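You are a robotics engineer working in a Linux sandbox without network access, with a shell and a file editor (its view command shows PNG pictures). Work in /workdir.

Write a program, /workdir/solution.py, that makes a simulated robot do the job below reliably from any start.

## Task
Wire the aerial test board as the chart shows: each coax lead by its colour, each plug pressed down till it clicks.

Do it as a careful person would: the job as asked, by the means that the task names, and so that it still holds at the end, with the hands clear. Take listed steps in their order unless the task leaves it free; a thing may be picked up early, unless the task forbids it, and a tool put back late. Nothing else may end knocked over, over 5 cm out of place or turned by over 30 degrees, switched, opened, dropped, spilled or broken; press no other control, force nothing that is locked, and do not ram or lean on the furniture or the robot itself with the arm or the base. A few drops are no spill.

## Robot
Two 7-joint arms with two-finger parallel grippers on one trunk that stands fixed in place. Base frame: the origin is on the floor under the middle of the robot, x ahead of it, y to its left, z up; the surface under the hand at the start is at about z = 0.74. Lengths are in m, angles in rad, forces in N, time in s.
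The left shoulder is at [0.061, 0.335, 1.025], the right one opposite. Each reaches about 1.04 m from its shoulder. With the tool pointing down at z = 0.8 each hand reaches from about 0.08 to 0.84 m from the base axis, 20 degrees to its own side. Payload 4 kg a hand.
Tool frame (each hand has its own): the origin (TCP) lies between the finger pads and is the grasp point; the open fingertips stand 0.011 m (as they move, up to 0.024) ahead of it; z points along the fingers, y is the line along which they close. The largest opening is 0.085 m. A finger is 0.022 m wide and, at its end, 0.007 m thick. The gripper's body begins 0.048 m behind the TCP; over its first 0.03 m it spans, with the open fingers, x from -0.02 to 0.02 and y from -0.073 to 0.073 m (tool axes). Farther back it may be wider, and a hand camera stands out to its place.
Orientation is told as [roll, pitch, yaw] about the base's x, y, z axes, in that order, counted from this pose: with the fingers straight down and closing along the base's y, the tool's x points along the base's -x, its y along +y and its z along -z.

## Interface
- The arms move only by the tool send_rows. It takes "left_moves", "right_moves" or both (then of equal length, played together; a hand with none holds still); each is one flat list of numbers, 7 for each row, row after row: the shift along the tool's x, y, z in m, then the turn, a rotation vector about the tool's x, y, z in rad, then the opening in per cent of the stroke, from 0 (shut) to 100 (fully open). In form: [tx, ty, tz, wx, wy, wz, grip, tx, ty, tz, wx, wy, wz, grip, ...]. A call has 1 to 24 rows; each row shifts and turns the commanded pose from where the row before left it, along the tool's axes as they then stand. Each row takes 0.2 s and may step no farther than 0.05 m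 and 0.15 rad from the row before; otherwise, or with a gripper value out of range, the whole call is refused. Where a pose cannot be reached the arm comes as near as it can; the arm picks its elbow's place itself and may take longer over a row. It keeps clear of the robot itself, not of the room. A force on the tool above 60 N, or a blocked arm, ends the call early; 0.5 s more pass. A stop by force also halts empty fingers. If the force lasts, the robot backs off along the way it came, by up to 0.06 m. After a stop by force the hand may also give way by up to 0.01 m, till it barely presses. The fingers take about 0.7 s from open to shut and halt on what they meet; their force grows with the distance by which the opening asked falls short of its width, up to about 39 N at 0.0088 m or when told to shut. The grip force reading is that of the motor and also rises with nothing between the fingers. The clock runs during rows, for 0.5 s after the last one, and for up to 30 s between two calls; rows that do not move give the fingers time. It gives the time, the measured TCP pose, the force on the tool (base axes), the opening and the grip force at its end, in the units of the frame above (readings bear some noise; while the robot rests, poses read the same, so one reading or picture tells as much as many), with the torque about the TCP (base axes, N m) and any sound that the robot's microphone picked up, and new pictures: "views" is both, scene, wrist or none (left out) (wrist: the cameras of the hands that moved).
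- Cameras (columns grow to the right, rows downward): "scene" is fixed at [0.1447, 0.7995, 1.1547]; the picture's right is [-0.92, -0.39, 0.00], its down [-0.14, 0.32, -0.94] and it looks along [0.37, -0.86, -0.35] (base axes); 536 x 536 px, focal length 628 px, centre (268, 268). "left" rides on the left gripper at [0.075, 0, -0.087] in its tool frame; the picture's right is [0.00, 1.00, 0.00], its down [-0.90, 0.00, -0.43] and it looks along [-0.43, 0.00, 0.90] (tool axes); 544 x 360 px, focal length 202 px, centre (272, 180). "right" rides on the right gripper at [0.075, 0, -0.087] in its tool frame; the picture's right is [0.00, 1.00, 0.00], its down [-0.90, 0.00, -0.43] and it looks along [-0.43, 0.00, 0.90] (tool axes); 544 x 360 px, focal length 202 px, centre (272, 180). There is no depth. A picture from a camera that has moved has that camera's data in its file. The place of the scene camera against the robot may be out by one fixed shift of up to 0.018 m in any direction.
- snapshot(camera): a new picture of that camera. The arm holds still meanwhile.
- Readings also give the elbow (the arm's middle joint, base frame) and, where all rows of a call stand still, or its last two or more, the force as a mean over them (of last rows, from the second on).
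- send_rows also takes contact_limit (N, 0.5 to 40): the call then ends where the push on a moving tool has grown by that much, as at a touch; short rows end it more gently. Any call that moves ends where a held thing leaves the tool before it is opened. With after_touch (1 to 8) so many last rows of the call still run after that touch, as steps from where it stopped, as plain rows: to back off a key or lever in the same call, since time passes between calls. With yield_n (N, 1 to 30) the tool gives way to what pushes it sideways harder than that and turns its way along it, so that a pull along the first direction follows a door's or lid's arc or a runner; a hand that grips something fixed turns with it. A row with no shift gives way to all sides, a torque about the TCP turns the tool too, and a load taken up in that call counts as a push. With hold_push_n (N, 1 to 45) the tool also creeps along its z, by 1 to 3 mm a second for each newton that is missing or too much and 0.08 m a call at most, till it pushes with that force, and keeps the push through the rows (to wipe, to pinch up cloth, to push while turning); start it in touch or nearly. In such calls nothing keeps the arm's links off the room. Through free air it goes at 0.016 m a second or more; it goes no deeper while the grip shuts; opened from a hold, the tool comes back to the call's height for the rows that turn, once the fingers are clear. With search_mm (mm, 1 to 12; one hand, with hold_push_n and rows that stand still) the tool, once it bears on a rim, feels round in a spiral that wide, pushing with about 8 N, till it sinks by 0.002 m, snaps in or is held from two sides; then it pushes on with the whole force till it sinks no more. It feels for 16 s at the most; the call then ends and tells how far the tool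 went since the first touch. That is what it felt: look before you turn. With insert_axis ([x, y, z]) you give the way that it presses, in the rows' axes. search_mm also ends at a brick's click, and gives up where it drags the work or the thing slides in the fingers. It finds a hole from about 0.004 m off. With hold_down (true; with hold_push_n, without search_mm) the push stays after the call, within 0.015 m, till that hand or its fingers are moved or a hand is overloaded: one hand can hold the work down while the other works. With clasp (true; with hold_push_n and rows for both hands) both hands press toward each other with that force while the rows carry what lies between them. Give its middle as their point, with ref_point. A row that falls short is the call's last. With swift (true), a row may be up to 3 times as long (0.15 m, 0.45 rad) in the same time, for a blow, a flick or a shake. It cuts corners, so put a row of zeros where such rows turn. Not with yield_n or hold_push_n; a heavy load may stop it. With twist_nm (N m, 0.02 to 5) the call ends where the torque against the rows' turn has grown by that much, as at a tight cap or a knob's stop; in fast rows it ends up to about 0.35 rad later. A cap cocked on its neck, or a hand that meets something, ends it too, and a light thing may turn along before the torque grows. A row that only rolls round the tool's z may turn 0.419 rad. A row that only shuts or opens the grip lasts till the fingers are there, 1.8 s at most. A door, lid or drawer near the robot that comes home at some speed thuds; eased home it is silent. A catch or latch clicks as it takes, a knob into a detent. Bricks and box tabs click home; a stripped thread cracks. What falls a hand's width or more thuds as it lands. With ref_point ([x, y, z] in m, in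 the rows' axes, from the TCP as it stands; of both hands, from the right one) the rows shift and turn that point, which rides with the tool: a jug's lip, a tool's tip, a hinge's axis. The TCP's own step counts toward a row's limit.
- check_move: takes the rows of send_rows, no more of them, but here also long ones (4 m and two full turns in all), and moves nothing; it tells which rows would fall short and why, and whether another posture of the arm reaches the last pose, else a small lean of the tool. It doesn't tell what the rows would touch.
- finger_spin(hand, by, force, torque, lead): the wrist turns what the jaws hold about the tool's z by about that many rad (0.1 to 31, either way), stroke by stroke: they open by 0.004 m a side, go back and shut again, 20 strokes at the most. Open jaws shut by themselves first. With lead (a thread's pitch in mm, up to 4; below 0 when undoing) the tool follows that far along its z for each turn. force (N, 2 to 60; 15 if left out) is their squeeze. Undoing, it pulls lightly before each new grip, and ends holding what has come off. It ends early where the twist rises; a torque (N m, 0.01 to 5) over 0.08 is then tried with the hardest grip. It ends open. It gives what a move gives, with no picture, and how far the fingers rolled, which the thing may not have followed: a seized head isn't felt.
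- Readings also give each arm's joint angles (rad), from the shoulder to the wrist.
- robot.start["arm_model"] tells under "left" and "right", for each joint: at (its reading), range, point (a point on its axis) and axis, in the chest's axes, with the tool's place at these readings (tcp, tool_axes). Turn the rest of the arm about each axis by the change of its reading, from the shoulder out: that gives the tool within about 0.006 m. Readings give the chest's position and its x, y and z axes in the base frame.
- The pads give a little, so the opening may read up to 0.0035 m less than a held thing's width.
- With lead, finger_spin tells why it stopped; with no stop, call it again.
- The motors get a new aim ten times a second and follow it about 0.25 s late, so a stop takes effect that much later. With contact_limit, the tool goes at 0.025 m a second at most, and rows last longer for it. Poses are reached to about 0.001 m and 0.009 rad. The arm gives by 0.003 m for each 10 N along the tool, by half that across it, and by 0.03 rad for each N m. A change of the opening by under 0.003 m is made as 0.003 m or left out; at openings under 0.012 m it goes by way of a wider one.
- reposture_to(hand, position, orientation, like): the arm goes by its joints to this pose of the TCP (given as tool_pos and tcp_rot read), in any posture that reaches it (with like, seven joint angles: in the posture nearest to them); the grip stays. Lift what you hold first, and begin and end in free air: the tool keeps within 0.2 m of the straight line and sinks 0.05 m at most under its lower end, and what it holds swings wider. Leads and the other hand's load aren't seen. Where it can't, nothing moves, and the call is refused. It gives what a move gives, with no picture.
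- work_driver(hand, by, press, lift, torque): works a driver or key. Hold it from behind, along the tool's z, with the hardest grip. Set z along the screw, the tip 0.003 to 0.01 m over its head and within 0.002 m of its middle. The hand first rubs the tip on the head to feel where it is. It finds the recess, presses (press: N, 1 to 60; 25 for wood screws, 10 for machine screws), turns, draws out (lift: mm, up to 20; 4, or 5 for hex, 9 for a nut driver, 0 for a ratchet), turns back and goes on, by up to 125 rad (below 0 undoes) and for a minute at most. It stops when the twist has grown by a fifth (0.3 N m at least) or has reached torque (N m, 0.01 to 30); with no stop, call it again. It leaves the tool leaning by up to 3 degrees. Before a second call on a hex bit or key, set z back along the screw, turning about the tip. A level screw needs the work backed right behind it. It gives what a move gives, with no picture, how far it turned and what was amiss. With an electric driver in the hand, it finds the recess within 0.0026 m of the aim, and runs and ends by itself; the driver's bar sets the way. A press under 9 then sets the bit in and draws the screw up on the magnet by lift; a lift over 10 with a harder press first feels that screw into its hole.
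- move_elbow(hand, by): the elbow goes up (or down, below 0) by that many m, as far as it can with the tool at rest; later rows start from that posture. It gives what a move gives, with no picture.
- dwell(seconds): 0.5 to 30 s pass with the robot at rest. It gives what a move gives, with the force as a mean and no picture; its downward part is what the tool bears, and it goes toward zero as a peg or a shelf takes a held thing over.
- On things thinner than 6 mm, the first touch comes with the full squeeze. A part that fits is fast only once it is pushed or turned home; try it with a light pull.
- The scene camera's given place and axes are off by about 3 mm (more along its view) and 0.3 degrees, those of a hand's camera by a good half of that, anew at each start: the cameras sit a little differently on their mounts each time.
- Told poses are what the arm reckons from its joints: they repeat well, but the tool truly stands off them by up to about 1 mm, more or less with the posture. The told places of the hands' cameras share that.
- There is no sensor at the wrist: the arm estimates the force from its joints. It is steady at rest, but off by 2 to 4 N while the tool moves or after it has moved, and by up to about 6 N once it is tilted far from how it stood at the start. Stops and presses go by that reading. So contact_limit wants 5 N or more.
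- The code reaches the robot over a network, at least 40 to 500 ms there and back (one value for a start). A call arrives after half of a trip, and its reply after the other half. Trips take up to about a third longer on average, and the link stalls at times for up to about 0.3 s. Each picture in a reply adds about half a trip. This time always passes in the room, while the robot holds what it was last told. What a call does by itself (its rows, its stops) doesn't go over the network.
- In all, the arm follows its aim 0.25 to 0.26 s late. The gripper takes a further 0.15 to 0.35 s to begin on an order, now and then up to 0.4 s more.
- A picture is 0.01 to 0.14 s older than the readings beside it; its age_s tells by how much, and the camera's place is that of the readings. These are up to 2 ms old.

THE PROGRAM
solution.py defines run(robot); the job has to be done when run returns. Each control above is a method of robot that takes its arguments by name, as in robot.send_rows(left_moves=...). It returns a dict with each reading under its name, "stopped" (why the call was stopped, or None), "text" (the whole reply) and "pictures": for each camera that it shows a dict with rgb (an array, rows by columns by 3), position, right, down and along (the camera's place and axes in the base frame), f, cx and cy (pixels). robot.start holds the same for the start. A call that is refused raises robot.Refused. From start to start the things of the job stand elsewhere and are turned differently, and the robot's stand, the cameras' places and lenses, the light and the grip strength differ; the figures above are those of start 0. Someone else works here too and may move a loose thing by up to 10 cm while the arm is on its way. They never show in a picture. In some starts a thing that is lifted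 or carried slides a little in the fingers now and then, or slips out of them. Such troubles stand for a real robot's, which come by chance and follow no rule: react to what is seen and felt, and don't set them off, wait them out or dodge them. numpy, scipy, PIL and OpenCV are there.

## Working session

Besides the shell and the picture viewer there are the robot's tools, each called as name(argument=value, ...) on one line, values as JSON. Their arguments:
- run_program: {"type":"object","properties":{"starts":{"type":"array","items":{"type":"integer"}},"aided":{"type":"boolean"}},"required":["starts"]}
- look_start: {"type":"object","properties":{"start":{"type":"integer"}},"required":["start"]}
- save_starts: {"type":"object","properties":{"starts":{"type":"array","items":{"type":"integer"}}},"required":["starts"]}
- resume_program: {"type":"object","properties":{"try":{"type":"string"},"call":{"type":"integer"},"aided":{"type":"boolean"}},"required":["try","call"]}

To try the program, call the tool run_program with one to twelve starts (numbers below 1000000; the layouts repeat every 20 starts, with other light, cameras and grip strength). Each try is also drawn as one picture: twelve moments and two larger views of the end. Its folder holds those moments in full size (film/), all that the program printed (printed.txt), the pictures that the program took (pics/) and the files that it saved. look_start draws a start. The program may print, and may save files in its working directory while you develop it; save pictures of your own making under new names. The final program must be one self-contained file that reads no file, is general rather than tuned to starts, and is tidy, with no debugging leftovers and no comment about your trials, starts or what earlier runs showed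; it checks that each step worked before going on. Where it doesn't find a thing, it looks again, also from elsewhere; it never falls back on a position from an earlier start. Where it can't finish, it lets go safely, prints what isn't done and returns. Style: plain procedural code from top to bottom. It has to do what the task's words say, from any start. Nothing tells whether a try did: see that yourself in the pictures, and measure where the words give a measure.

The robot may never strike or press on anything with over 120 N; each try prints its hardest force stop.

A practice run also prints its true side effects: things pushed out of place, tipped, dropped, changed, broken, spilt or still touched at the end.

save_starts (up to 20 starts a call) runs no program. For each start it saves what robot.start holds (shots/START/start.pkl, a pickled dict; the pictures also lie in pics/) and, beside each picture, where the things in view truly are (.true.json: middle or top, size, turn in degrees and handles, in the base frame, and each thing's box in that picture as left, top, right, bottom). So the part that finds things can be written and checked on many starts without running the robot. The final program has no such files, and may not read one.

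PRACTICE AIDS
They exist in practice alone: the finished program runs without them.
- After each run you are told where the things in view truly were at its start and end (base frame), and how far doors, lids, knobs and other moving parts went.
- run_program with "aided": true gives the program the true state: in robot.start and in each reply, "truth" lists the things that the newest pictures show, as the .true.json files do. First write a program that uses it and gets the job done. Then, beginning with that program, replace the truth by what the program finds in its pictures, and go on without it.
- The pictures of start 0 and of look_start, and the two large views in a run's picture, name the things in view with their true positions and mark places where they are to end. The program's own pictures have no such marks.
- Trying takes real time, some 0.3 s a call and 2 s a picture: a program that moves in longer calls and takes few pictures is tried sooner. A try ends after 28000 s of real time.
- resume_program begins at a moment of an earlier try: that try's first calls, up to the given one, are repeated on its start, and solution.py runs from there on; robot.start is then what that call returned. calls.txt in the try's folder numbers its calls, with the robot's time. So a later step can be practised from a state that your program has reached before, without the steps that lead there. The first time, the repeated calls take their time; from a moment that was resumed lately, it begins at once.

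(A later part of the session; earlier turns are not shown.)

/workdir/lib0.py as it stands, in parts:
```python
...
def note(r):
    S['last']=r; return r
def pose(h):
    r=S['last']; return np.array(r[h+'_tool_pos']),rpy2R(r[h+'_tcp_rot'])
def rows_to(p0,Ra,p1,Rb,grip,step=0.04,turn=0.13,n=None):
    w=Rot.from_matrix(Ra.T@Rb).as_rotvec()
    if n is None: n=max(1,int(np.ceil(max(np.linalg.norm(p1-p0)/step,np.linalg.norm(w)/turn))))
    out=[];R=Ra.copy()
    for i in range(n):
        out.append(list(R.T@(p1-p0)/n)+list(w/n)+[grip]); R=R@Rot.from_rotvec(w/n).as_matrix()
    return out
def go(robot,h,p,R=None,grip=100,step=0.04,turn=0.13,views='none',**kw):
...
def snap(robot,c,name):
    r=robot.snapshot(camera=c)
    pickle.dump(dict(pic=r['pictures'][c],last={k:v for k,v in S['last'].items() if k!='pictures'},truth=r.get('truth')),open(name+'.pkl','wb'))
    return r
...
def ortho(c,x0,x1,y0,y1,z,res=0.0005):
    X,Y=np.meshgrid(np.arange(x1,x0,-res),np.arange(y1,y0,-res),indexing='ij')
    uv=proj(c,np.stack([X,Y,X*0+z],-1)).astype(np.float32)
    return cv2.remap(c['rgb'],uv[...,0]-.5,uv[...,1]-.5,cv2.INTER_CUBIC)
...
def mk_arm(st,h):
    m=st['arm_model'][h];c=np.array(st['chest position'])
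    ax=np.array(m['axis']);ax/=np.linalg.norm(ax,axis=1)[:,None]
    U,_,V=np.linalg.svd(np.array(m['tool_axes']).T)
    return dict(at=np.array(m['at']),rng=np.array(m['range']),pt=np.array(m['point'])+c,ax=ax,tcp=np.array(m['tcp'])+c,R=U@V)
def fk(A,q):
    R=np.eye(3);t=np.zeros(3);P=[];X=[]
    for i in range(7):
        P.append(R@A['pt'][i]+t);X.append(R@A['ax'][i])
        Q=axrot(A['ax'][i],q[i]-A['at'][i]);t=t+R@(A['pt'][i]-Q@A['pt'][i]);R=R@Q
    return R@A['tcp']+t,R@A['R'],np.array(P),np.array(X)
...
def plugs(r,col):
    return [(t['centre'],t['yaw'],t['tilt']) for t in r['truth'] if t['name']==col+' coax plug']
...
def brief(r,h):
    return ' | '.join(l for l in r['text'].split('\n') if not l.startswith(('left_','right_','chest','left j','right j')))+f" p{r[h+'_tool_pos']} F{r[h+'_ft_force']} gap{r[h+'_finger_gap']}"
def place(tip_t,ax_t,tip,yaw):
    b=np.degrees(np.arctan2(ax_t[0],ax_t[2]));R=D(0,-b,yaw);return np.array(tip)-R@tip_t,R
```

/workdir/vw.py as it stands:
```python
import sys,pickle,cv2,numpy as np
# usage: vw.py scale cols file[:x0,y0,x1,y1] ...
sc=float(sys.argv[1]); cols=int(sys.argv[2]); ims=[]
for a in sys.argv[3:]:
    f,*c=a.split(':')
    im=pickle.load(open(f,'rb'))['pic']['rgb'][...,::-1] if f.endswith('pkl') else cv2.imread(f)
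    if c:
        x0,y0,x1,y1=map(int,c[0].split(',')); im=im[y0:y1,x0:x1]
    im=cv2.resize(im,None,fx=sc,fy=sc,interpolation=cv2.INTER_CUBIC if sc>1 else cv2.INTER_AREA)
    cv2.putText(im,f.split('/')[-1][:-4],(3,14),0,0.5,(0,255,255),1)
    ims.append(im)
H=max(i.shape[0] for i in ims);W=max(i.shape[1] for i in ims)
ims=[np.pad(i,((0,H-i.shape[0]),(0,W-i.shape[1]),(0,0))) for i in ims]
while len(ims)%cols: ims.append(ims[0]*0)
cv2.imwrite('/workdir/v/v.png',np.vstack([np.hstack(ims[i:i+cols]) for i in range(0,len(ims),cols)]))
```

run_program(starts=[0], aided=true)

```text
start 0: the program ran to its end; ended at 60 s after 28 calls; force stops 0; side effects: none; picture: runs/004_start0/film.png
truly, at the start (base frame, m): yellow coax lead middle [0.466, 0.191, 0.743]; yellow coax plug middle [0.365, 0.203, 0.747], turned -84.0 degrees; yellow coax plug middle [0.369, 0.16, 0.747], turned -84.0 degrees; green coax lead middle [0.573, 0.23, 0.743]; green coax plug middle [0.478, 0.194, 0.747], turned -57.0 degrees; green coax plug middle [0.502, 0.157, 0.747], turned -57.0 degrees; red coax lead middle [0.609, 0.338, 0.743]; red coax plug middle [0.527, 0.399, 0.747], turned -114.0 degrees; red coax plug middle [0.51, 0.358, 0.747], turned -114.0 degrees; blue coax lead middle [0.525, -0.473, 0.743]; blue coax plug middle [0.427, -0.446, 0.747], turned -93.0 degrees; blue coax plug middle [0.425, -0.49, 0.747], turned -93.0 degrees; purple coax lead middle [0.454, -0.272, 0.75]; purple coax plug middle [0.354, -0.245, 0.747], turned -65.0 degrees; purple coax plug middle [0.372, -0.285, 0.747], turned -65.0 degrees; wiring chart middle [0.78, -0.071, 0.873], turned -91.0 degrees
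truly, at the end (base frame, m): yellow coax lead middle [0.518, 0.013, 0.806]; yellow coax plug middle [0.432, 0.105, 0.757], turned -135.0 degrees; yellow coax plug middle [0.472, -0.041, 0.795], turned -125.0 degrees; green coax lead middle [0.441, 0.231, 0.743]; green coax plug middle [0.407, 0.127, 0.747], turned -5.0 degrees; green coax plug middle [0.485, 0.137, 0.748], turned 9.0 degrees; red coax lead middle [0.609, 0.338, 0.743]; red coax plug middle [0.527, 0.399, 0.747], turned -114.0 degrees; red coax plug middle [0.51, 0.358, 0.747], turned -114.0 degrees; blue coax lead middle [0.525, -0.473, 0.743]; blue coax plug middle [0.427, -0.446, 0.747], turned -93.0 degrees; blue coax plug middle [0.425, -0.49, 0.747], turned -93.0 degrees; purple coax lead middle [0.454, -0.272, 0.75]; purple coax plug middle [0.354, -0.245, 0.747], turned -65.0 degrees; purple coax plug middle [0.372, -0.285, 0.747], turned -65.0 degrees; wiring chart middle [0.78, -0.071, 0.873], turned -91.0 degrees
1, 1.33, 0.026, 1.489, 2.648]
left t 8.0 err [ 0.5 -0.4 -0. ] [ 0.002 -0.001 -0.004] F [3.0, 1.4, -0.9] gap 0.0147 q [0.037, 1.176, -0.421, 1.325, 0.03, 1.492, 2.649]
[1.11813455e-02 3.93976867e-18 4.04336380e-02] [6.42787610e-01 5.93283142e-18 7.66044443e-01]
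left t 12.6 err [-1.2  1.3 -0.3] [-0.006 -0.     0.001] F [2.8, -0.7, -2.0] gap 0.0147 q [-0.15, 0.874, -0.934, 1.112, 0.023, 2.053, 2.25]
left t 16.2 err [-0.2  0.2  0.1] [-0.001 -0.004 -0.004] F [-1.6, -1.7, -2.1] gap 0.0147 q [-1.424, 0.674, -2.274, 2.246, 0.778, 0.733, 2.721]
left t 21.3 err [-0.3  0.2 -0.3] [ 0.001 -0.001 -0.003] F [-1.2, 1.2, -0.7] gap 0.0147 q [-1.424, 0.559, -2.119, 2.417, 0.902, 0.443, 2.618]
[([0.423, 0.135, 0.766], 104.0, 7), ([0.37, 0.15, 0.994], -136.0, 1)]
left t 24.2 err [ 0.2 -0.1  0.2] [0.    0.003 0.004] F [-2.6, 0.1, -2.0] gap 0.0147 q [-1.1, 0.168, -1.642, 2.498, 0.944, -0.028, 2.487]
[([0.424, 0.103, 0.763], 120.0, 28), ([0.37, 0.1, 0.944], -135.0, 1)]
left t 27.8 err [-0.3 -0.  -0.2] [0.002 0.002 0.003] F [-2.1, -1.9, -2.3] gap 0.0147 q [0.569, 0.264, -0.113, 2.452, 0.164, -0.267, 3.081]
[([0.429, 0.104, 0.759], 160.0, 47), ([0.4, 0.03, 0.894], -135.0, 1)]
left t 31.4 err [-0.4 -0.3 -0.5] [0.    0.003 0.004] F [-1.1, 0.2, -1.5] gap 0.0147 q [0.836, 0.545, 0.187, 2.206, 0.454, -0.332, 2.728]
[([0.431, 0.105, 0.758], -159.0, 51), ([0.472, -0.041, 0.843], -135.0, 1)]
right t 35.3 err [-1.6 -4.   1.5] [0.001 0.006 0.007] F [-2.2, -9.5, 7.6] gap 0.0849 q [0.494, 0.347, 0.084, 2.438, 0.653, -0.454, 2.786]
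left t 36.9 err [-0.9 -6.5  5.9] [-0.005  0.005  0.007] F [-2.2, -0.5, -1.4] gap 0.0147 q [0.913, 0.641, 0.278, 2.215, 0.452, -0.443, 2.686]
[([0.431, 0.105, 0.758], -147.0, 51), ([0.472, -0.047, 0.813], -135.0, 1)]
time_s: 54.7 | the left tool went since the first touch: [-0.0008, 0.0049, -0.008] | stopped in row 10 (left hand): it sank and bears again, or is held from two sides; the commanded pose is now the measured one p[0.4589, -0.0301, 0.8063] F[-0.5, -2.3, 0.4] gap0.0147
[([0.432, 0.105, 0.757], -135.0, 53), ([0.472, -0.042, 0.795], -125.0, 7)]
left t 57.2 err [0.  0.  0.1] [0.    0.002 0.002] F [-2.4, -1.4, 0.2] gap 0.0297 q [1.009, 0.721, 0.368, 2.255, 0.333, -0.562, 2.677]
left t 58.7 err [ 0.1 -0.3  0.1] [-0.     0.002  0.001] F [-3.0, 0.1, -1.2] gap 0.0297 q [1.04, 0.552, 0.396, 2.365, 0.354, -0.503, 2.695]
[([0.432, 0.105, 0.757], -135.0, 53), ([0.472, -0.041, 0.795], -125.0, 5)]
[([0.432, 0.105, 0.757], -135.0, 53), ([0.472, -0.041, 0.795], -125.0, 5)]
```

```bash
cd /workdir; d=$(ls -d runs/* | tail -1); python3 vw.py 1 3 $d/c{1,2,3,4,5}.pkl $d/c7.pkl:0,100,536,460
```

```text
(no output)
```

View /workdir/v/v.png

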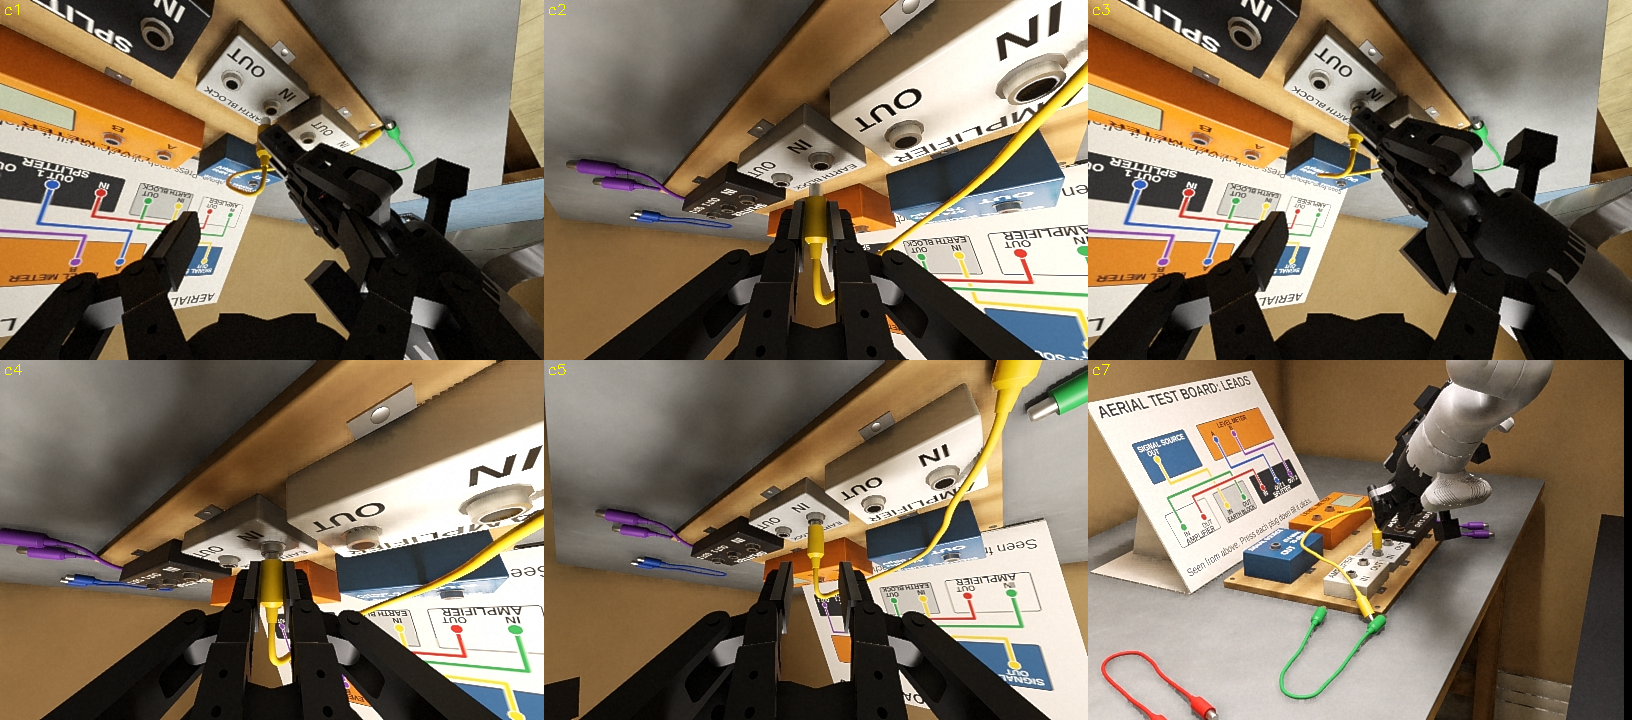

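```bash
cd /workdir; cat runs/004_start0/calls.txt | tr '\n' ';'; cat > solution.py <<'EOF'
exec(open('/workdir/lib0.py').read())
def run(robot):
    note(robot.dwell(seconds=0.5))
    tip_t=np.array([0.01118,0,0.04043]);ax_t=np.array([0.6428,0,0.766])
    go(robot,'left',*place(tip_t,ax_t,[0.472,-0.0405,0.780],-45),grip=0,step=0.01)
    r=snap(robot,'left','c2');print(plugs(r,'yellow'))
    for k in range(12):
        r=note(robot.send_rows(left_moves=list(ax_t*0.002)+[0,0,0,0]+[0,0,0,0,0,0,0]*2,views='wrist' if k%3==2 else 'none'));print(brief(r,'left'),plugs(r,'yellow') if k%3==2 else '')
        if r['left_ft_force'][2]>40: break
    r=snap(robot,'left','c4');print(plugs(r,'yellow'))
    p,R=pose('left');go(robot,'left',p,R,grip=35)
    go(robot,'left',p-0.06*R[:,2],R,grip=35,step=0.02)
    r=snap(robot,'left','c5');print(plugs(r,'yellow'))
EOF
```

```text
1 1.9 s send_rows;2 4.1 s send_rows;3 5.3 s send_rows;4 6.5 s send_rows;5 8.0 s send_rows;6 12.6 s send_rows;7 16.2 s send_rows;8 19.0 s dwell;9 21.3 s send_rows;10 21.6 s snapshot;11 24.2 s send_rows;12 24.6 s snapshot;13 27.8 s send_rows;14 28.1 s snapshot;15 31.4 s send_rows;16 31.8 s snapshot;17 35.3 s send_rows;18 36.9 s send_rows;19 37.2 s snapshot;20 37.7 s snapshot;21 54.7 s send_rows;22 55.0 s snapshot;23 55.5 s snapshot;24 57.2 s send_rows;25 58.7 s send_rows;26 59.0 s snapshot;27 59.5 s snapshot;28 59.9 s snapshot;
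```

resume_program(try="004_start0", call=16, aided=true)

```text
start 0: the program ran to its end; ended at 57 s after 19 calls; force stops 0; side effects: none; picture: runs/005_start0/film.png
truly, at the start (base frame, m): yellow coax lead middle [0.466, 0.191, 0.743]; yellow coax plug middle [0.365, 0.203, 0.747], turned -84.0 degrees; yellow coax plug middle [0.369, 0.16, 0.747], turned -84.0 degrees; green coax lead middle [0.573, 0.23, 0.743]; green coax plug middle [0.478, 0.194, 0.747], turned -57.0 degrees; green coax plug middle [0.502, 0.157, 0.747], turned -57.0 degrees; red coax lead middle [0.609, 0.338, 0.743]; red coax plug middle [0.527, 0.399, 0.747], turned -114.0 degrees; red coax plug middle [0.51, 0.358, 0.747], turned -114.0 degrees; blue coax lead middle [0.525, -0.473, 0.743]; blue coax plug middle [0.427, -0.446, 0.747], turned -93.0 degrees; blue coax plug middle [0.425, -0.49, 0.747], turned -93.0 degrees; purple coax lead middle [0.454, -0.272, 0.75]; purple coax plug middle [0.354, -0.245, 0.747], turned -65.0 degrees; purple coax plug middle [0.372, -0.285, 0.747], turned -65.0 degrees; wiring chart middle [0.78, -0.071, 0.873], turned -91.0 degrees
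truly, at the end (base frame, m): yellow coax lead middle [0.543, 0.075, 0.767]; yellow coax plug middle [0.442, 0.115, 0.748], turned -96.0 degrees; yellow coax plug middle [0.531, -0.022, 0.761], turned -134.0 degrees; green coax lead middle [0.441, 0.231, 0.743]; green coax plug middle [0.407, 0.127, 0.747], turned -6.0 degrees; green coax plug middle [0.485, 0.137, 0.748], turned 9.0 degrees; red coax lead middle [0.609, 0.338, 0.743]; red coax plug middle [0.527, 0.399, 0.747], turned -114.0 degrees; red coax plug middle [0.51, 0.358, 0.747], turned -114.0 degrees; blue coax lead middle [0.525, -0.473, 0.743]; blue coax plug middle [0.427, -0.446, 0.747], turned -93.0 degrees; blue coax plug middle [0.425, -0.49, 0.747], turned -93.0 degrees; purple coax lead middle [0.454, -0.272, 0.75]; purple coax plug middle [0.354, -0.245, 0.747], turned -65.0 degrees; purple coax plug middle [0.372, -0.285, 0.747], turned -65.0 degrees; wiring chart middle [0.78, -0.071, 0.873], turned -91.0 degrees
left t 34.9 err [ 0.  -0.  -0.5] [-0.     0.002 -0.005] F [-2.1, -0.9, -1.2] gap 0.0147 q [0.908, 0.665, 0.295, 2.227, 0.471, -0.487, 2.69]
[([0.432, 0.105, 0.758], -140.0, 52), ([0.472, -0.04, 0.804], -136.0, 1)]
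time_s: 36.7 p[0.46, -0.0282, 0.8163] F[0.7, -2.2, 0.8] gap0.0147 
time_s: 38.1 p[0.4601, -0.0284, 0.8146] F[-2.3, -2.3, -0.6] gap0.0147 
time_s: 39.5 p[0.4601, -0.0284, 0.8146] F[-3.3, -1.2, 2.8] gap0.0147 [([0.432, 0.105, 0.758], -139.0, 52), ([0.472, -0.041, 0.8], -136.0, 1)]
time_s: 41.0 p[0.46, -0.0283, 0.8145] F[-4.5, -0.2, 6.1] gap0.0147 
time_s: 42.4 p[0.46, -0.0283, 0.8144] F[-5.7, 0.8, 9.8] gap0.0147 
time_s: 43.8 p[0.4601, -0.0284, 0.8144] F[-7.2, 3.0, 11.9] gap0.0147 [([0.432, 0.105, 0.758], -139.0, 52), ([0.473, -0.041, 0.8], -136.0, 1)]
time_s: 45.4 p[0.4609, -0.0294, 0.814] F[-5.2, 3.9, 15.8] gap0.0147 
time_s: 46.8 p[0.4611, -0.0299, 0.8138] F[-5.5, 4.1, 18.4] gap0.0147 
time_s: 48.2 p[0.4617, -0.0302, 0.8138] F[-5.3, 4.8, 20.2] gap0.0147 [([0.432, 0.105, 0.758], -139.0, 52), ([0.474, -0.042, 0.8], -136.0, 6)]
time_s: 49.7 p[0.4625, -0.0309, 0.813] F[-3.3, 3.3, 21.1] gap0.0147 
time_s: 51.1 p[0.4637, -0.0321, 0.8123] F[-3.3, 1.2, 21.0] gap0.0147 
time_s: 52.6 p[0.4642, -0.0325, 0.8118] F[-3.1, 0.9, 21.9] gap0.0147 [([0.432, 0.105, 0.758], -139.0, 52), ([0.476, -0.045, 0.8], -136.0, 13)]
[([0.432, 0.105, 0.758], -139.0, 52), ([0.476, -0.045, 0.8], -136.0, 13)]
left t 55.3 err [0.  0.  0.2] [ 0.002  0.001 -0.   ] F [-2.3, -0.7, -1.9] gap 0.0297 q [0.925, 0.705, 0.323, 2.239, 0.438, -0.572, 2.709]
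left t 56.8 err [ -3.6   3.4 -16.1] [ 0.022  0.02  -0.001] F [-0.2, -1.3, -0.3] gap 0.0297 q [0.929, 0.572, 0.335, 2.351, 0.475, -0.525, 2.716]
[([0.442, 0.115, 0.748], -96.0, 90), ([0.531, -0.022, 0.761], -134.0, 85)]
```

```bash
cd /workdir; sed -i 's/\[0.472,-0.0405,0.780\]/[0.4702,-0.040,0.779]/; s/range(12)/range(13)/' solution.py; sed -i "s/    p,R=pose('left');go(robot,'left',p,R,grip=35)/    r=note(robot.send_rows(left_moves=[0,0,0,0,0,0,35]));print(brief(r,'left'))/; s/    go(robot,'left',p-0.06\*R\[:,2\],R,grip=35,step=0.02)/    robot.send_rows(left_moves=[0,0,-0.02,0,0,0,35]*3)/" solution.py
```

```text
(no output)
```

resume_program(try="004_start0", call=16, aided=true)

```text
start 0: the program ran to its end; ended at 59 s after 20 calls; force stops 0; side effects: none; picture: runs/006_start0/film.png
truly, at the start (base frame, m): yellow coax lead middle [0.466, 0.191, 0.743]; yellow coax plug middle [0.365, 0.203, 0.747], turned -84.0 degrees; yellow coax plug middle [0.369, 0.16, 0.747], turned -84.0 degrees; green coax lead middle [0.573, 0.23, 0.743]; green coax plug middle [0.478, 0.194, 0.747], turned -57.0 degrees; green coax plug middle [0.502, 0.157, 0.747], turned -57.0 degrees; red coax lead middle [0.609, 0.338, 0.743]; red coax plug middle [0.527, 0.399, 0.747], turned -114.0 degrees; red coax plug middle [0.51, 0.358, 0.747], turned -114.0 degrees; blue coax lead middle [0.525, -0.473, 0.743]; blue coax plug middle [0.427, -0.446, 0.747], turned -93.0 degrees; blue coax plug middle [0.425, -0.49, 0.747], turned -93.0 degrees; purple coax lead middle [0.454, -0.272, 0.75]; purple coax plug middle [0.354, -0.245, 0.747], turned -65.0 degrees; purple coax plug middle [0.372, -0.285, 0.747], turned -65.0 degrees; wiring chart middle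 [0.78, -0.071, 0.873], turned -91.0 degrees
truly, at the end (base frame, m): yellow coax lead middle [0.516, 0.011, 0.805]; yellow coax plug middle [0.432, 0.105, 0.758], turned -140.0 degrees; yellow coax plug middle [0.471, -0.04, 0.79], turned -136.0 degrees; green coax lead middle [0.441, 0.231, 0.743]; green coax plug middle [0.407, 0.127, 0.747], turned -5.0 degrees; green coax plug middle [0.485, 0.137, 0.748], turned 9.0 degrees; red coax lead middle [0.609, 0.338, 0.743]; red coax plug middle [0.527, 0.399, 0.747], turned -114.0 degrees; red coax plug middle [0.51, 0.358, 0.747], turned -114.0 degrees; blue coax lead middle [0.525, -0.473, 0.743]; blue coax plug middle [0.427, -0.446, 0.747], turned -93.0 degrees; blue coax plug middle [0.425, -0.49, 0.747], turned -93.0 degrees; purple coax lead middle [0.454, -0.272, 0.75]; purple coax plug middle [0.354, -0.245, 0.747], turned -65.0 degrees; purple coax plug middle [0.372, -0.285, 0.747], turned -65.0 degrees; wiring chart middle [0.78, -0.071, 0.873], turned -91.0 degrees
left t 35.0 err [-0.5 -0.3  0.1] [-0.     0.002 -0.005] F [-1.1, 0.8, 0.0] gap 0.0147 q [0.915, 0.665, 0.298, 2.234, 0.466, -0.492, 2.691]
[([0.432, 0.105, 0.758], -140.0, 52), ([0.47, -0.04, 0.803], -136.0, 1)]
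time_s: 37.0 p[0.4576, -0.028, 0.8158] F[-0.1, -2.1, -1.4] gap0.0147 
time_s: 38.4 p[0.458, -0.0279, 0.8142] F[-2.1, -1.2, 0.7] gap0.0147 
time_s: 39.7 p[0.458, -0.028, 0.8129] F[-1.8, -1.5, 1.6] gap0.0147 [([0.432, 0.105, 0.758], -140.0, 52), ([0.47, -0.04, 0.799], -136.0, 1)]
time_s: 41.3 p[0.4579, -0.0279, 0.812] F[-3.3, 0.5, 4.9] gap0.0147 
time_s: 42.6 p[0.458, -0.0275, 0.8106] F[-4.4, 1.6, 7.7] gap0.0147 
time_s: 44.1 p[0.4579, -0.0277, 0.8098] F[-4.7, 1.8, 9.4] gap0.0147 [([0.432, 0.105, 0.758], -140.0, 52), ([0.47, -0.04, 0.795], -136.0, 1)]
time_s: 45.6 p[0.4579, -0.0276, 0.8093] F[-5.2, 2.8, 10.8] gap0.0147 
time_s: 47.0 p[0.4578, -0.0278, 0.8089] F[-5.5, 2.7, 13.0] gap0.0147 
time_s: 48.4 p[0.4586, -0.0281, 0.8081] F[-5.3, 2.0, 15.3] gap0.0147 [([0.432, 0.105, 0.758], -140.0, 52), ([0.471, -0.041, 0.794], -136.0, 3)]
time_s: 50.0 p[0.4586, -0.0282, 0.8079] F[-4.6, 2.7, 16.9] gap0.0147 
time_s: 51.4 | heard: snap p[0.4584, -0.0283, 0.8041] F[-5.3, 2.2, 14.5] gap0.0147 
time_s: 52.8 p[0.4584, -0.0283, 0.804] F[-5.4, 2.3, 17.5] gap0.0147 [([0.432, 0.105, 0.758], -140.0, 52), ([0.471, -0.041, 0.79], -136.0, 3)]
time_s: 54.4 p[0.4583, -0.0282, 0.8039] F[-6.4, 3.3, 21.0] gap0.0147 
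[([0.432, 0.105, 0.758], -140.0, 52), ([0.471, -0.041, 0.79], -136.0, 3)]
time_s: 57.1 p[0.4581, -0.028, 0.8038] F[-4.0, 0.5, -0.5] gap0.0291
[([0.432, 0.105, 0.758], -140.0, 52), ([0.471, -0.04, 0.79], -136.0, 2)]
```

```bash
cd /workdir; cat >> lib0.py <<'EOF'
CMD={}
LOG=open('log.txt','a')
def log(*a): print(*a,file=LOG,flush=True)
def mv(robot,h,p,R=None,grip=0,step=0.04,turn=0.13,still=0,**kw):
    p0,Ra=CMD.get(h) or pose(h)
    if R is None: R=Ra
    p=np.array(p,float)
    rows=rows_to(p0,Ra,p,R,grip,step,turn)+[[0]*6+[grip]]*still
    for i in range(0,len(rows),24):
        r=note(robot.send_rows(**{h+'_moves':[float(x) for row in rows[i:i+24] for x in row]},**kw))
        if r['stopped']: break
    CMD[h]=pose(h) if r['stopped'] else (p,R)
    return r
EOF
cat > solution.py <<'EOF'
exec(open('/workdir/lib0.py').read())
def run(robot):
    note(robot.dwell(seconds=0.5))
    tip_t=np.array([0.01118,0,0.04043]);ax_t=np.array([0.6428,0,0.766])
    data=[]
    for dx,dy in [(0,0),(0.5,0),(1,0),(1.5,0),(-0.5,0),(-1,0),(-1.5,0),(-2,0),(0,0.5),(0,1),(0,1.5),(0,2),(0,-0.5),(0,-1),(0,-1.5),(0,-2)]:
        p,R=place(tip_t,ax_t,[0.4702+dx/1000,-0.040+dy/1000,0.780],-45)
        r0=mv(robot,'left',p,R,step=0.01)
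        r=mv(robot,'left',p-[0,0,0.012],R,step=0.002,contact_limit=5)
        log(dx,dy,np.round((pose('left')[0]-p)*1000,1),r['left_ft_force'],r['time_s'],str(r['stopped'])[:150])
        mv(robot,'left',np.r_[CMD['left'][0][:2],p[2]],R,step=0.01)
    r=snap(robot,'left','c2');log(plugs(r,'yellow'))
    p,R=place(tip_t,ax_t,[0.455,-0.060,0.773],-45)
    mv(robot,'left',p+[0,0,0.01],R)
    for k in range(9):
        r=mv(robot,'left',p-[0,0,0.002*k],R,still=3)
        data.append((CMD['left'],{k:v for k,v in r.items() if k!='pictures'}))
    pickle.dump(data,open('stiff.pkl','wb'))
    mv(robot,'left',p+[0,0,0.01],R)
EOF
```

```text
(no output)
```

resume_program(try="004_start0", call=16, aided=true)

```text
start 0: the program ran to its end; ended at 113 s after 61 calls; force stops 0; side effects: rig yellow lead b is still touched; picture: runs/007_start0/film.png
truly, at the start (base frame, m): yellow coax lead middle [0.466, 0.191, 0.743]; yellow coax plug middle [0.365, 0.203, 0.747], turned -84.0 degrees; yellow coax plug middle [0.369, 0.16, 0.747], turned -84.0 degrees; green coax lead middle [0.573, 0.23, 0.743]; green coax plug middle [0.478, 0.194, 0.747], turned -57.0 degrees; green coax plug middle [0.502, 0.157, 0.747], turned -57.0 degrees; red coax lead middle [0.609, 0.338, 0.743]; red coax plug middle [0.527, 0.399, 0.747], turned -114.0 degrees; red coax plug middle [0.51, 0.358, 0.747], turned -114.0 degrees; blue coax lead middle [0.525, -0.473, 0.743]; blue coax plug middle [0.427, -0.446, 0.747], turned -93.0 degrees; blue coax plug middle [0.425, -0.49, 0.747], turned -93.0 degrees; purple coax lead middle [0.454, -0.272, 0.75]; purple coax plug middle [0.354, -0.245, 0.747], turned -65.0 degrees; purple coax plug middle [0.372, -0.285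, 0.747], turned -65.0 degrees; wiring chart middle [0.78, -0.071, 0.873], turned -91.0 degrees
truly, at the end (base frame, m): yellow coax lead middle [0.504, -0.002, 0.811]; yellow coax plug middle [0.434, 0.108, 0.758], turned -146.0 degrees; yellow coax plug middle [0.454, -0.059, 0.807], turned -135.0 degrees; green coax lead middle [0.441, 0.231, 0.743]; green coax plug middle [0.407, 0.127, 0.747], turned -5.0 degrees; green coax plug middle [0.485, 0.137, 0.748], turned 9.0 degrees; red coax lead middle [0.609, 0.338, 0.743]; red coax plug middle [0.527, 0.399, 0.747], turned -114.0 degrees; red coax plug middle [0.51, 0.358, 0.747], turned -114.0 degrees; blue coax lead middle [0.525, -0.473, 0.743]; blue coax plug middle [0.427, -0.446, 0.747], turned -93.0 degrees; blue coax plug middle [0.425, -0.49, 0.747], turned -93.0 degrees; purple coax lead middle [0.454, -0.272, 0.75]; purple coax plug middle [0.354, -0.245, 0.747], turned -65.0 degrees; purple coax plug middle [0.372, -0.285, 0.747], turned -65.0 degrees; wiring chart middle [0.78, -0.071, 0.873], turned -91.0 degrees
```

```bash
cd /workdir; d=$(ls -d runs/* | tail -1); cat $d/log.txt | cut -c1-200; python3 -c "
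exec(open('lib0.py').read())
np.set_printoptions(precision=2,suppress=True,linewidth=150)
st=pickle.load(open('shots/0/start.pkl','rb'));A=mk_arm(st,'left')
for (p,R),r in pickle.load(open('$d/stiff.pkl','rb')):
    note(r);x,Rm=pose('left');q=r['left_joint angles']
    _,_,P,X=fk(A,q);J=np.vstack([np.cross(X,x-P).T,X.T])
    w=np.r_[r['left_ft_force'],r['left_wrist_torque']]
    C=J@np.diag(1/np.array([2000]*4+[500]*3))@J.T
    print((np.r_[x-p,Rot.from_matrix(Rm@R.T).as_rotvec()])*1000,w,C@w*1000)
"
```

```text
0 0 [ 0.1 -0.1 -4.1] [1.0, -0.8, 0.3] 36.5 stopped in row 4 (left hand): the force on the tool changed by as much as was asked; the commanded pose now lies on the row's line, as far along as th
0.5 0 [-0.3 -0.3 -4.2] [-1.1, -1.0, -0.7] 40.3 stopped in row 5 (left hand): the force on the tool changed by as much as was asked; the commanded pose now lies on the row's line, as far along as th
1 0 [ 0.3  0.6 -4. ] [-1.6, -2.8, 1.2] 44.3 stopped in row 6 (left hand): the force on the tool changed by as much as was asked; the commanded pose now lies on the row's line, as far along as th
1.5 0 [-0.4 -0.9 -5.6] [-3.2, -1.6, -1.6] 48.4 stopped in row 6 (left hand): the force on the tool changed by as much as was asked; the commanded pose now lies on the row's line, as far along as th
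-0.5 0 [ 0.9  0.9 -3.8] [-2.6, -0.4, -0.3] 52.1 stopped in row 5 (left hand): the force on the tool changed by as much as was asked; the commanded pose now lies on the row's line, as far along as th
-1 0 [-0.9 -0.1 -4. ] [-1.0, 0.1, -0.1] 56.1 stopped in row 6 (left hand): the force on the tool changed by as much as was asked; the commanded pose now lies on the row's line, as far along as th
-1.5 0 [ 0.6 -0.3 -4.1] [-3.3, -0.1, 0.7] 59.9 stopped in row 5 (left hand): the force on the tool changed by as much as was asked; the commanded pose now lies on the row's line, as far along as th
-2 0 [ 0.2 -0.  -3.9] [-1.2, -2.0, -0.2] 63.8 stopped in row 5 (left hand): the force on the tool changed by as much as was asked; the commanded pose now lies on the row's line, as far along as th
0 0.5 [-0.3  0.6 -4. ] [-1.6, -1.1, -0.4] 67.7 stopped in row 6 (left hand): the force on the tool changed by as much as was asked; the commanded pose now lies on the row's line, as far along as th
0 1 [-0.7  0.3 -3.8] [-2.3, -2.1, -1.4] 71.5 stopped in row 5 (left hand): the force on the tool changed by as much as was asked; the commanded pose now lies on the row's line, as far along as th
0 1.5 [ 0.6 -1.6 -5.8] [-1.2, -3.7, 1.4] 75.7 stopped in row 6 (left hand): the force on the tool changed by as much as was asked; the commanded pose now lies on the row's line, as far along as th
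0 2 [-0.7  1.  -3.8] [-3.4, 0.8, 1.3] 79.6 stopped in row 5 (left hand): the force on the tool changed by as much as was asked; the commanded pose now lies on the row's line, as far along as th
0 -0.5 [ 0.9  0.4 -5.6] [-1.3, -1.1, -1.1] 83.7 stopped in row 6 (left hand): the force on the tool changed by as much as was asked; the commanded pose now lies on the row's line, as far along as th
0 -1 [ 0.4  0.2 -4.1] [2.2, -1.6, -1.5] 87.5 stopped in row 5 (left hand): the force on the tool changed by as much as was asked; the commanded pose now lies on the row's line, as far along as th
0 -1.5 [-1.6 -0.4 -3.9] [-1.9, -0.4, -0.7] 91.5 stopped in row 5 (left hand): the force on the tool changed by as much as was asked; the commanded pose now lies on the row's line, as far along as th
0 -2 [ 0.9 -0.2 -3.9] [-2.3, -0.4, -0.7] 95.4 stopped in row 5 (left hand): the force on the tool changed by as much as was asked; the commanded pose now lies on the row's line, as far along as th
[([0.432, 0.105, 0.758], -138.0, 53), ([0.471, -0.042, 0.804], -135.0, 2)]
[-0.48  0.28 -0.26  3.37 -3.13  4.25] [-2.5  -2.5  -1.9   0.27 -0.53  0.28] [-0.78 -0.52 -0.3   0.46  0.5  -2.32]
[-0.48  0.18 -0.06  3.37 -3.13  4.25] [-2.   -2.2  -0.6   0.25 -0.48  0.23] [-0.51 -0.64  0.01 -0.3  -0.06 -2.04]
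[-0.28  0.18  1.04  0.7  -4.71  3.62] [-1.5  -1.7   4.4   0.33 -0.23  0.23] [ 0.15 -1.16  1.04 -2.9  -1.64 -1.42]
[-0.28  0.08  2.94 -0.71 -6.12  3.62] [-2.5  -0.8   8.    0.37 -0.25  0.23] [ 0.37 -1.48  1.62 -4.23 -2.48 -1.49]
[-0.08 -0.12  4.84 -3.53 -8.95  5.63] [-3.3   0.   10.9   0.34 -0.27  0.26] [ 0.59 -1.74  2.12 -5.45 -3.16 -1.34]
[  0.32  -0.62   6.84  -5.66 -11.07   5.63] [-3.6  -0.6  13.1   0.33 -0.33  0.31] [ 0.8  -2.35  2.76 -7.31 -4.18 -1.77]
[  0.72  -1.02   8.74  -9.03 -13.36   4.99] [-4.6   0.4  16.7   0.3  -0.37  0.31] [ 1.05 -2.68  3.39 -8.82 -5.09 -1.74]
[  0.72  -0.92  10.64 -12.03 -17.42   4.65] [-2.8   0.8  18.6   0.15 -0.4   0.22] [  1.79  -2.92   4.12 -10.65  -6.51  -0.82]
[  1.12  -1.42  12.54 -15.4  -19.71   4.01] [-3.    0.8  20.1   0.13 -0.43  0.22] [  1.94  -3.21   4.5  -11.68  -7.13  -0.96]
```

```bash
cd /workdir; cat > solution.py <<'EOF'
exec(open('/workdir/lib0.py').read())
def run(robot):
    note(robot.dwell(seconds=0.5))
    tip_t=np.array([0.01118,0,0.04043]);ax_t=np.array([0.6428,0,0.766])
    for dx,dy in [(0,0),(1,0),(-1,0),(0,1.5),(0,-1.5),(-2,2),(2,-2)]:
        p,R=place(tip_t,ax_t,[0.471+dx/1000,-0.0404+dy/1000,0.778],-45)
        r0=mv(robot,'left',p+[0,0,0.005],R,step=0.01)
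        r0=mv(robot,'left',p,R,step=0.01,views='wrist')
        log('AIM',dx,dy,np.round((pose('left')[0]-p)*1000,1),r0['time_s'],plugs(r0,'yellow')[1:])
        r=note(robot.send_rows(left_moves=[0,0,0,0,0,0,0]*10,hold_push_n=30,search_mm=3,insert_axis=list(ax_t),views='wrist'))
        log('   ',brief(r,'left'),plugs(r,'yellow')[1:])
        CMD['left']=pose('left')
        if 'snap' not in r['text']:
            r=note(robot.send_rows(left_moves=[0,0,0,0,0,0,0]*10,hold_push_n=30,insert_axis=list(ax_t),views='wrist'))
            log('   2nd',brief(r,'left'),plugs(r,'yellow')[1:])
            CMD['left']=pose('left')
        r=mv(robot,'left',CMD['left'][0]+[0,0,0.03],R,step=0.003,views='wrist')
        log('   out',brief(r,'left'),plugs(r,'yellow')[1:])
        r=note(robot.send_rows(left_moves=[0,0,0,0,0,0,0]*10,hold_push_n=3,insert_axis=list(ax_t),search_mm=1)) if 0 else 0
        CMD['left']=pose('left')
EOF
```

```text
(no output)
```

resume_program(try="004_start0", call=16, aided=true)

```text
start 0: the program ran to its end; ended at 131 s after 33 calls; force stops 0; side effects: rig yellow lead b is still touched; picture: runs/008_start0/film.png
truly, at the start (base frame, m): yellow coax lead middle [0.466, 0.191, 0.743]; yellow coax plug middle [0.365, 0.203, 0.747], turned -84.0 degrees; yellow coax plug middle [0.369, 0.16, 0.747], turned -84.0 degrees; green coax lead middle [0.573, 0.23, 0.743]; green coax plug middle [0.478, 0.194, 0.747], turned -57.0 degrees; green coax plug middle [0.502, 0.157, 0.747], turned -57.0 degrees; red coax lead middle [0.609, 0.338, 0.743]; red coax plug middle [0.527, 0.399, 0.747], turned -114.0 degrees; red coax plug middle [0.51, 0.358, 0.747], turned -114.0 degrees; blue coax lead middle [0.525, -0.473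, 0.743]; blue coax plug middle [0.427, -0.446, 0.747], turned -93.0 degrees; blue coax plug middle [0.425, -0.49, 0.747], turned -93.0 degrees; purple coax lead middle [0.454, -0.272, 0.75]; purple coax plug middle [0.354, -0.245, 0.747], turned -65.0 degrees; purple coax plug middle [0.372, -0.285, 0.747], turned -65.0 degrees; wiring chart middle [0.78, -0.071, 0.873], turned -91.0 degrees
truly, at the end (base frame, m): yellow coax lead middle [0.516, 0.011, 0.809]; yellow coax plug middle [0.432, 0.105, 0.757], turned -137.0 degrees; yellow coax plug middle [0.471, -0.041, 0.805], turned -131.0 degrees; green coax lead middle [0.441, 0.231, 0.743]; green coax plug middle [0.407, 0.127, 0.747], turned -5.0 degrees; green coax plug middle [0.485, 0.137, 0.748], turned 9.0 degrees; red coax lead middle [0.609, 0.338, 0.743]; red coax plug middle [0.527, 0.399, 0.747], turned -114.0 degrees; red coax plug middle [0.51, 0.358, 0.747], turned -114.0 degrees; blue coax lead middle [0.525, -0.473, 0.743]; blue coax plug middle [0.427, -0.446, 0.747], turned -93.0 degrees; blue coax plug middle [0.425, -0.49, 0.747], turned -93.0 degrees; purple coax lead middle [0.454, -0.272, 0.75]; purple coax plug middle [0.354, -0.245, 0.747], turned -65.0 degrees; purple coax plug middle [0.372, -0.285, 0.747], turned -65.0 degrees; wiring chart middle [0.78, -0.071, 0.873], turned -91.0 degrees
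```

```bash
cd /workdir; d=$(ls -d runs/* | tail -1); cat $d/log.txt | sed 's/the left tool went since the first touch/went/; s/the commanded pose is now the measured one/CMD=M/; s/stopped in row/st/;s/(left hand)//' | cut -c1-330
```

```text
AIM 0 0 [ 0.  -0.2  0.1] 35.9 [([0.471, -0.041, 0.802], -136.0, 1)]
    time_s: 41.3 | went: [-0.0014, 0.001, -0.0165] | heard: snap | st 10 : it sank and bears again, or is held from two sides; CMD=M p[0.4571, -0.0272, 0.7953] F[-4.1, 1.2, 1.0] gap0.0147 [([0.47, -0.04, 0.79], -135.0, 0)]
   out time_s: 44.6 | heard: pop p[0.4576, -0.027, 0.8251] F[-0.3, -0.9, -0.5] gap0.0147 [([0.47, -0.039, 0.817], -135.0, 10)]
AIM 1 0 [ 0.  -0.3  0. ] 46.7 [([0.472, -0.04, 0.808], -135.0, 10)]
    time_s: 54.7 | went: [-0.0022, 0.0022, -0.0098] | st 10 : it sank and bears again, or is held from two sides; CMD=M p[0.4586, -0.0282, 0.7963] F[-1.0, -1.3, -0.3] gap0.0147 [([0.471, -0.041, 0.793], -135.0, 4)]
   2nd time_s: 57.6 p[0.4584, -0.0279, 0.796] F[-12.6, 10.1, 26.8] gap0.0147 [([0.471, -0.041, 0.793], -135.0, 3)]
   out time_s: 61.5 p[0.4597, -0.03, 0.8101] F[1.1, -1.4, -1.8] gap0.0147 [([0.47, -0.04, 0.803], -134.0, 5)]
AIM -1 0 [ 1.7 -0.3  2. ] 64.7 [([0.47, -0.039, 0.812], -134.0, 4)]
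    time_s: 70.5 | went: [0.0001, 0.0001, -0.0096] | heard: snap | st 10 : it sank and bears again, or is held from two sides; CMD=M p[0.4592, -0.0288, 0.796] F[-2.8, -1.1, 0.0] gap0.0147 [([0.47, -0.04, 0.791], -134.0, 1)]
   out time_s: 73.7 | heard: pop p[0.4593, -0.0284, 0.8263] F[-2.1, -1.0, -2.0] gap0.0147 [([0.47, -0.039, 0.82], -134.0, 4)]
AIM 0 1.5 [ 0.3 -0.7  0.5] 75.9 [([0.47, -0.038, 0.81], -134.0, 4)]
    time_s: 84.5 | went: [0.0001, -0.0027, -0.0092] | st 10 : it sank and bears again, or is held from two sides; CMD=M p[0.4593, -0.0295, 0.7969] F[-1.8, -2.0, 1.2] gap0.0147 [([0.47, -0.04, 0.792], -133.0, 2)]
   2nd time_s: 87.4 p[0.4591, -0.0292, 0.7965] F[-11.6, 7.5, 29.2] gap0.0147 [([0.47, -0.04, 0.792], -133.0, 1)]
   out time_s: 90.6 p[0.4609, -0.0307, 0.8115] F[-3.5, -1.5, -1.5] gap0.0147 [([0.472, -0.041, 0.805], -133.0, 4)]
AIM 0 -1.5 [-0.2  0.3 -0.6] 92.8 [([0.469, -0.04, 0.809], -133.0, 3)]
    time_s: 98.0 | went: [-0.0003, 0.0007, -0.0098] | heard: snap | st 10 : it sank and bears again, or is held from two sides; CMD=M p[0.4586, -0.029, 0.7959] F[-1.2, -1.5, -0.9] gap0.0147 [([0.469, -0.039, 0.791], -132.0, 3)]
   out time_s: 101.1 | heard: pop p[0.4594, -0.0287, 0.8261] F[-2.0, 0.7, -1.7] gap0.0147 [([0.47, -0.039, 0.82], -132.0, 1)]
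AIM -2 2 [-0.2 -0.7 -0.6] 103.2 [([0.467, -0.037, 0.81], -133.0, 1)]
    time_s: 111.8 | went: [0.002, -0.003, -0.0095] | st 10 : it sank and bears again, or is held from two sides; CMD=M p[0.4588, -0.0295, 0.7966] F[-1.3, 0.6, -0.1] gap0.0147 [([0.47, -0.04, 0.792], -130.0, 1)]
   2nd time_s: 114.8 p[0.4586, -0.0291, 0.7961] F[-12.8, 7.1, 27.9] gap0.0147 [([0.47, -0.04, 0.792], -130.0, 1)]
   out time_s: 117.9 p[0.4607, -0.0305, 0.8105] F[-3.3, -0.3, -2.3] gap0.0147 [([0.471, -0.041, 0.805], -131.0, 4)]
AIM 2 -2 [-0.3 -0.  -0.8] 120.2 [([0.471, -0.04, 0.81], -131.0, 2)]
    time_s: 124.7 | went: [-0.0015, 0.0013, -0.0071] | st 10 : it sank and bears again, or is held from two sides; CMD=M p[0.4587, -0.029, 0.7961] F[-2.8, 0.4, -0.4] gap0.0147 [([0.469, -0.04, 0.792], -131.0, 2)]
   2nd time_s: 127.6 | heard: snap p[0.4584, -0.0286, 0.7957] F[-13.3, 8.8, 30.2] gap0.0147 [([0.469, -0.039, 0.792], -131.0, 3)]
   out time_s: 130.8 | heard: pop p[0.4609, -0.0306, 0.8103] F[-1.6, 1.0, -2.8] gap0.0147 [([0.471, -0.041, 0.805], -131.0, 2)]
```

```bash
cd /workdir; python3 -c "
exec(open('lib0.py').read())
ims=[]
for i in range(20):
    s=pickle.load(open(f'shots/{i}/start.pkl','rb'))
    a=ortho(s['pictures']['left'],0.1,0.8,-0.8,0.7,0.745,0.004);b=ortho(s['pictures']['right'],0.1,0.8,-0.8,0.7,0.745,0.004)
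    im=np.where((np.arange(a.shape[1])<175)[None,:,None],a,b).copy()
    for x in (0.2,0.4,0.6): cv2.line(im,(0,int((0.8-x)/.004)),(12,int((0.8-x)/.004)),(255,0,0),1)
    for y in (0.4,0,-0.4,-0.6): cv2.line(im,(int((0.7-y)/.004),0),(int((0.7-y)/.004),10),(255,0,0),1)
    cv2.putText(im,str(i),(15,20),0,0.6,(255,255,0),2);ims.append(im)
cv2.imwrite('v/v.png',np.vstack([np.hstack(ims[i:i+4]) for i in range(0,20,4)])[...,::-1])
"
```

```text
(no output)
```

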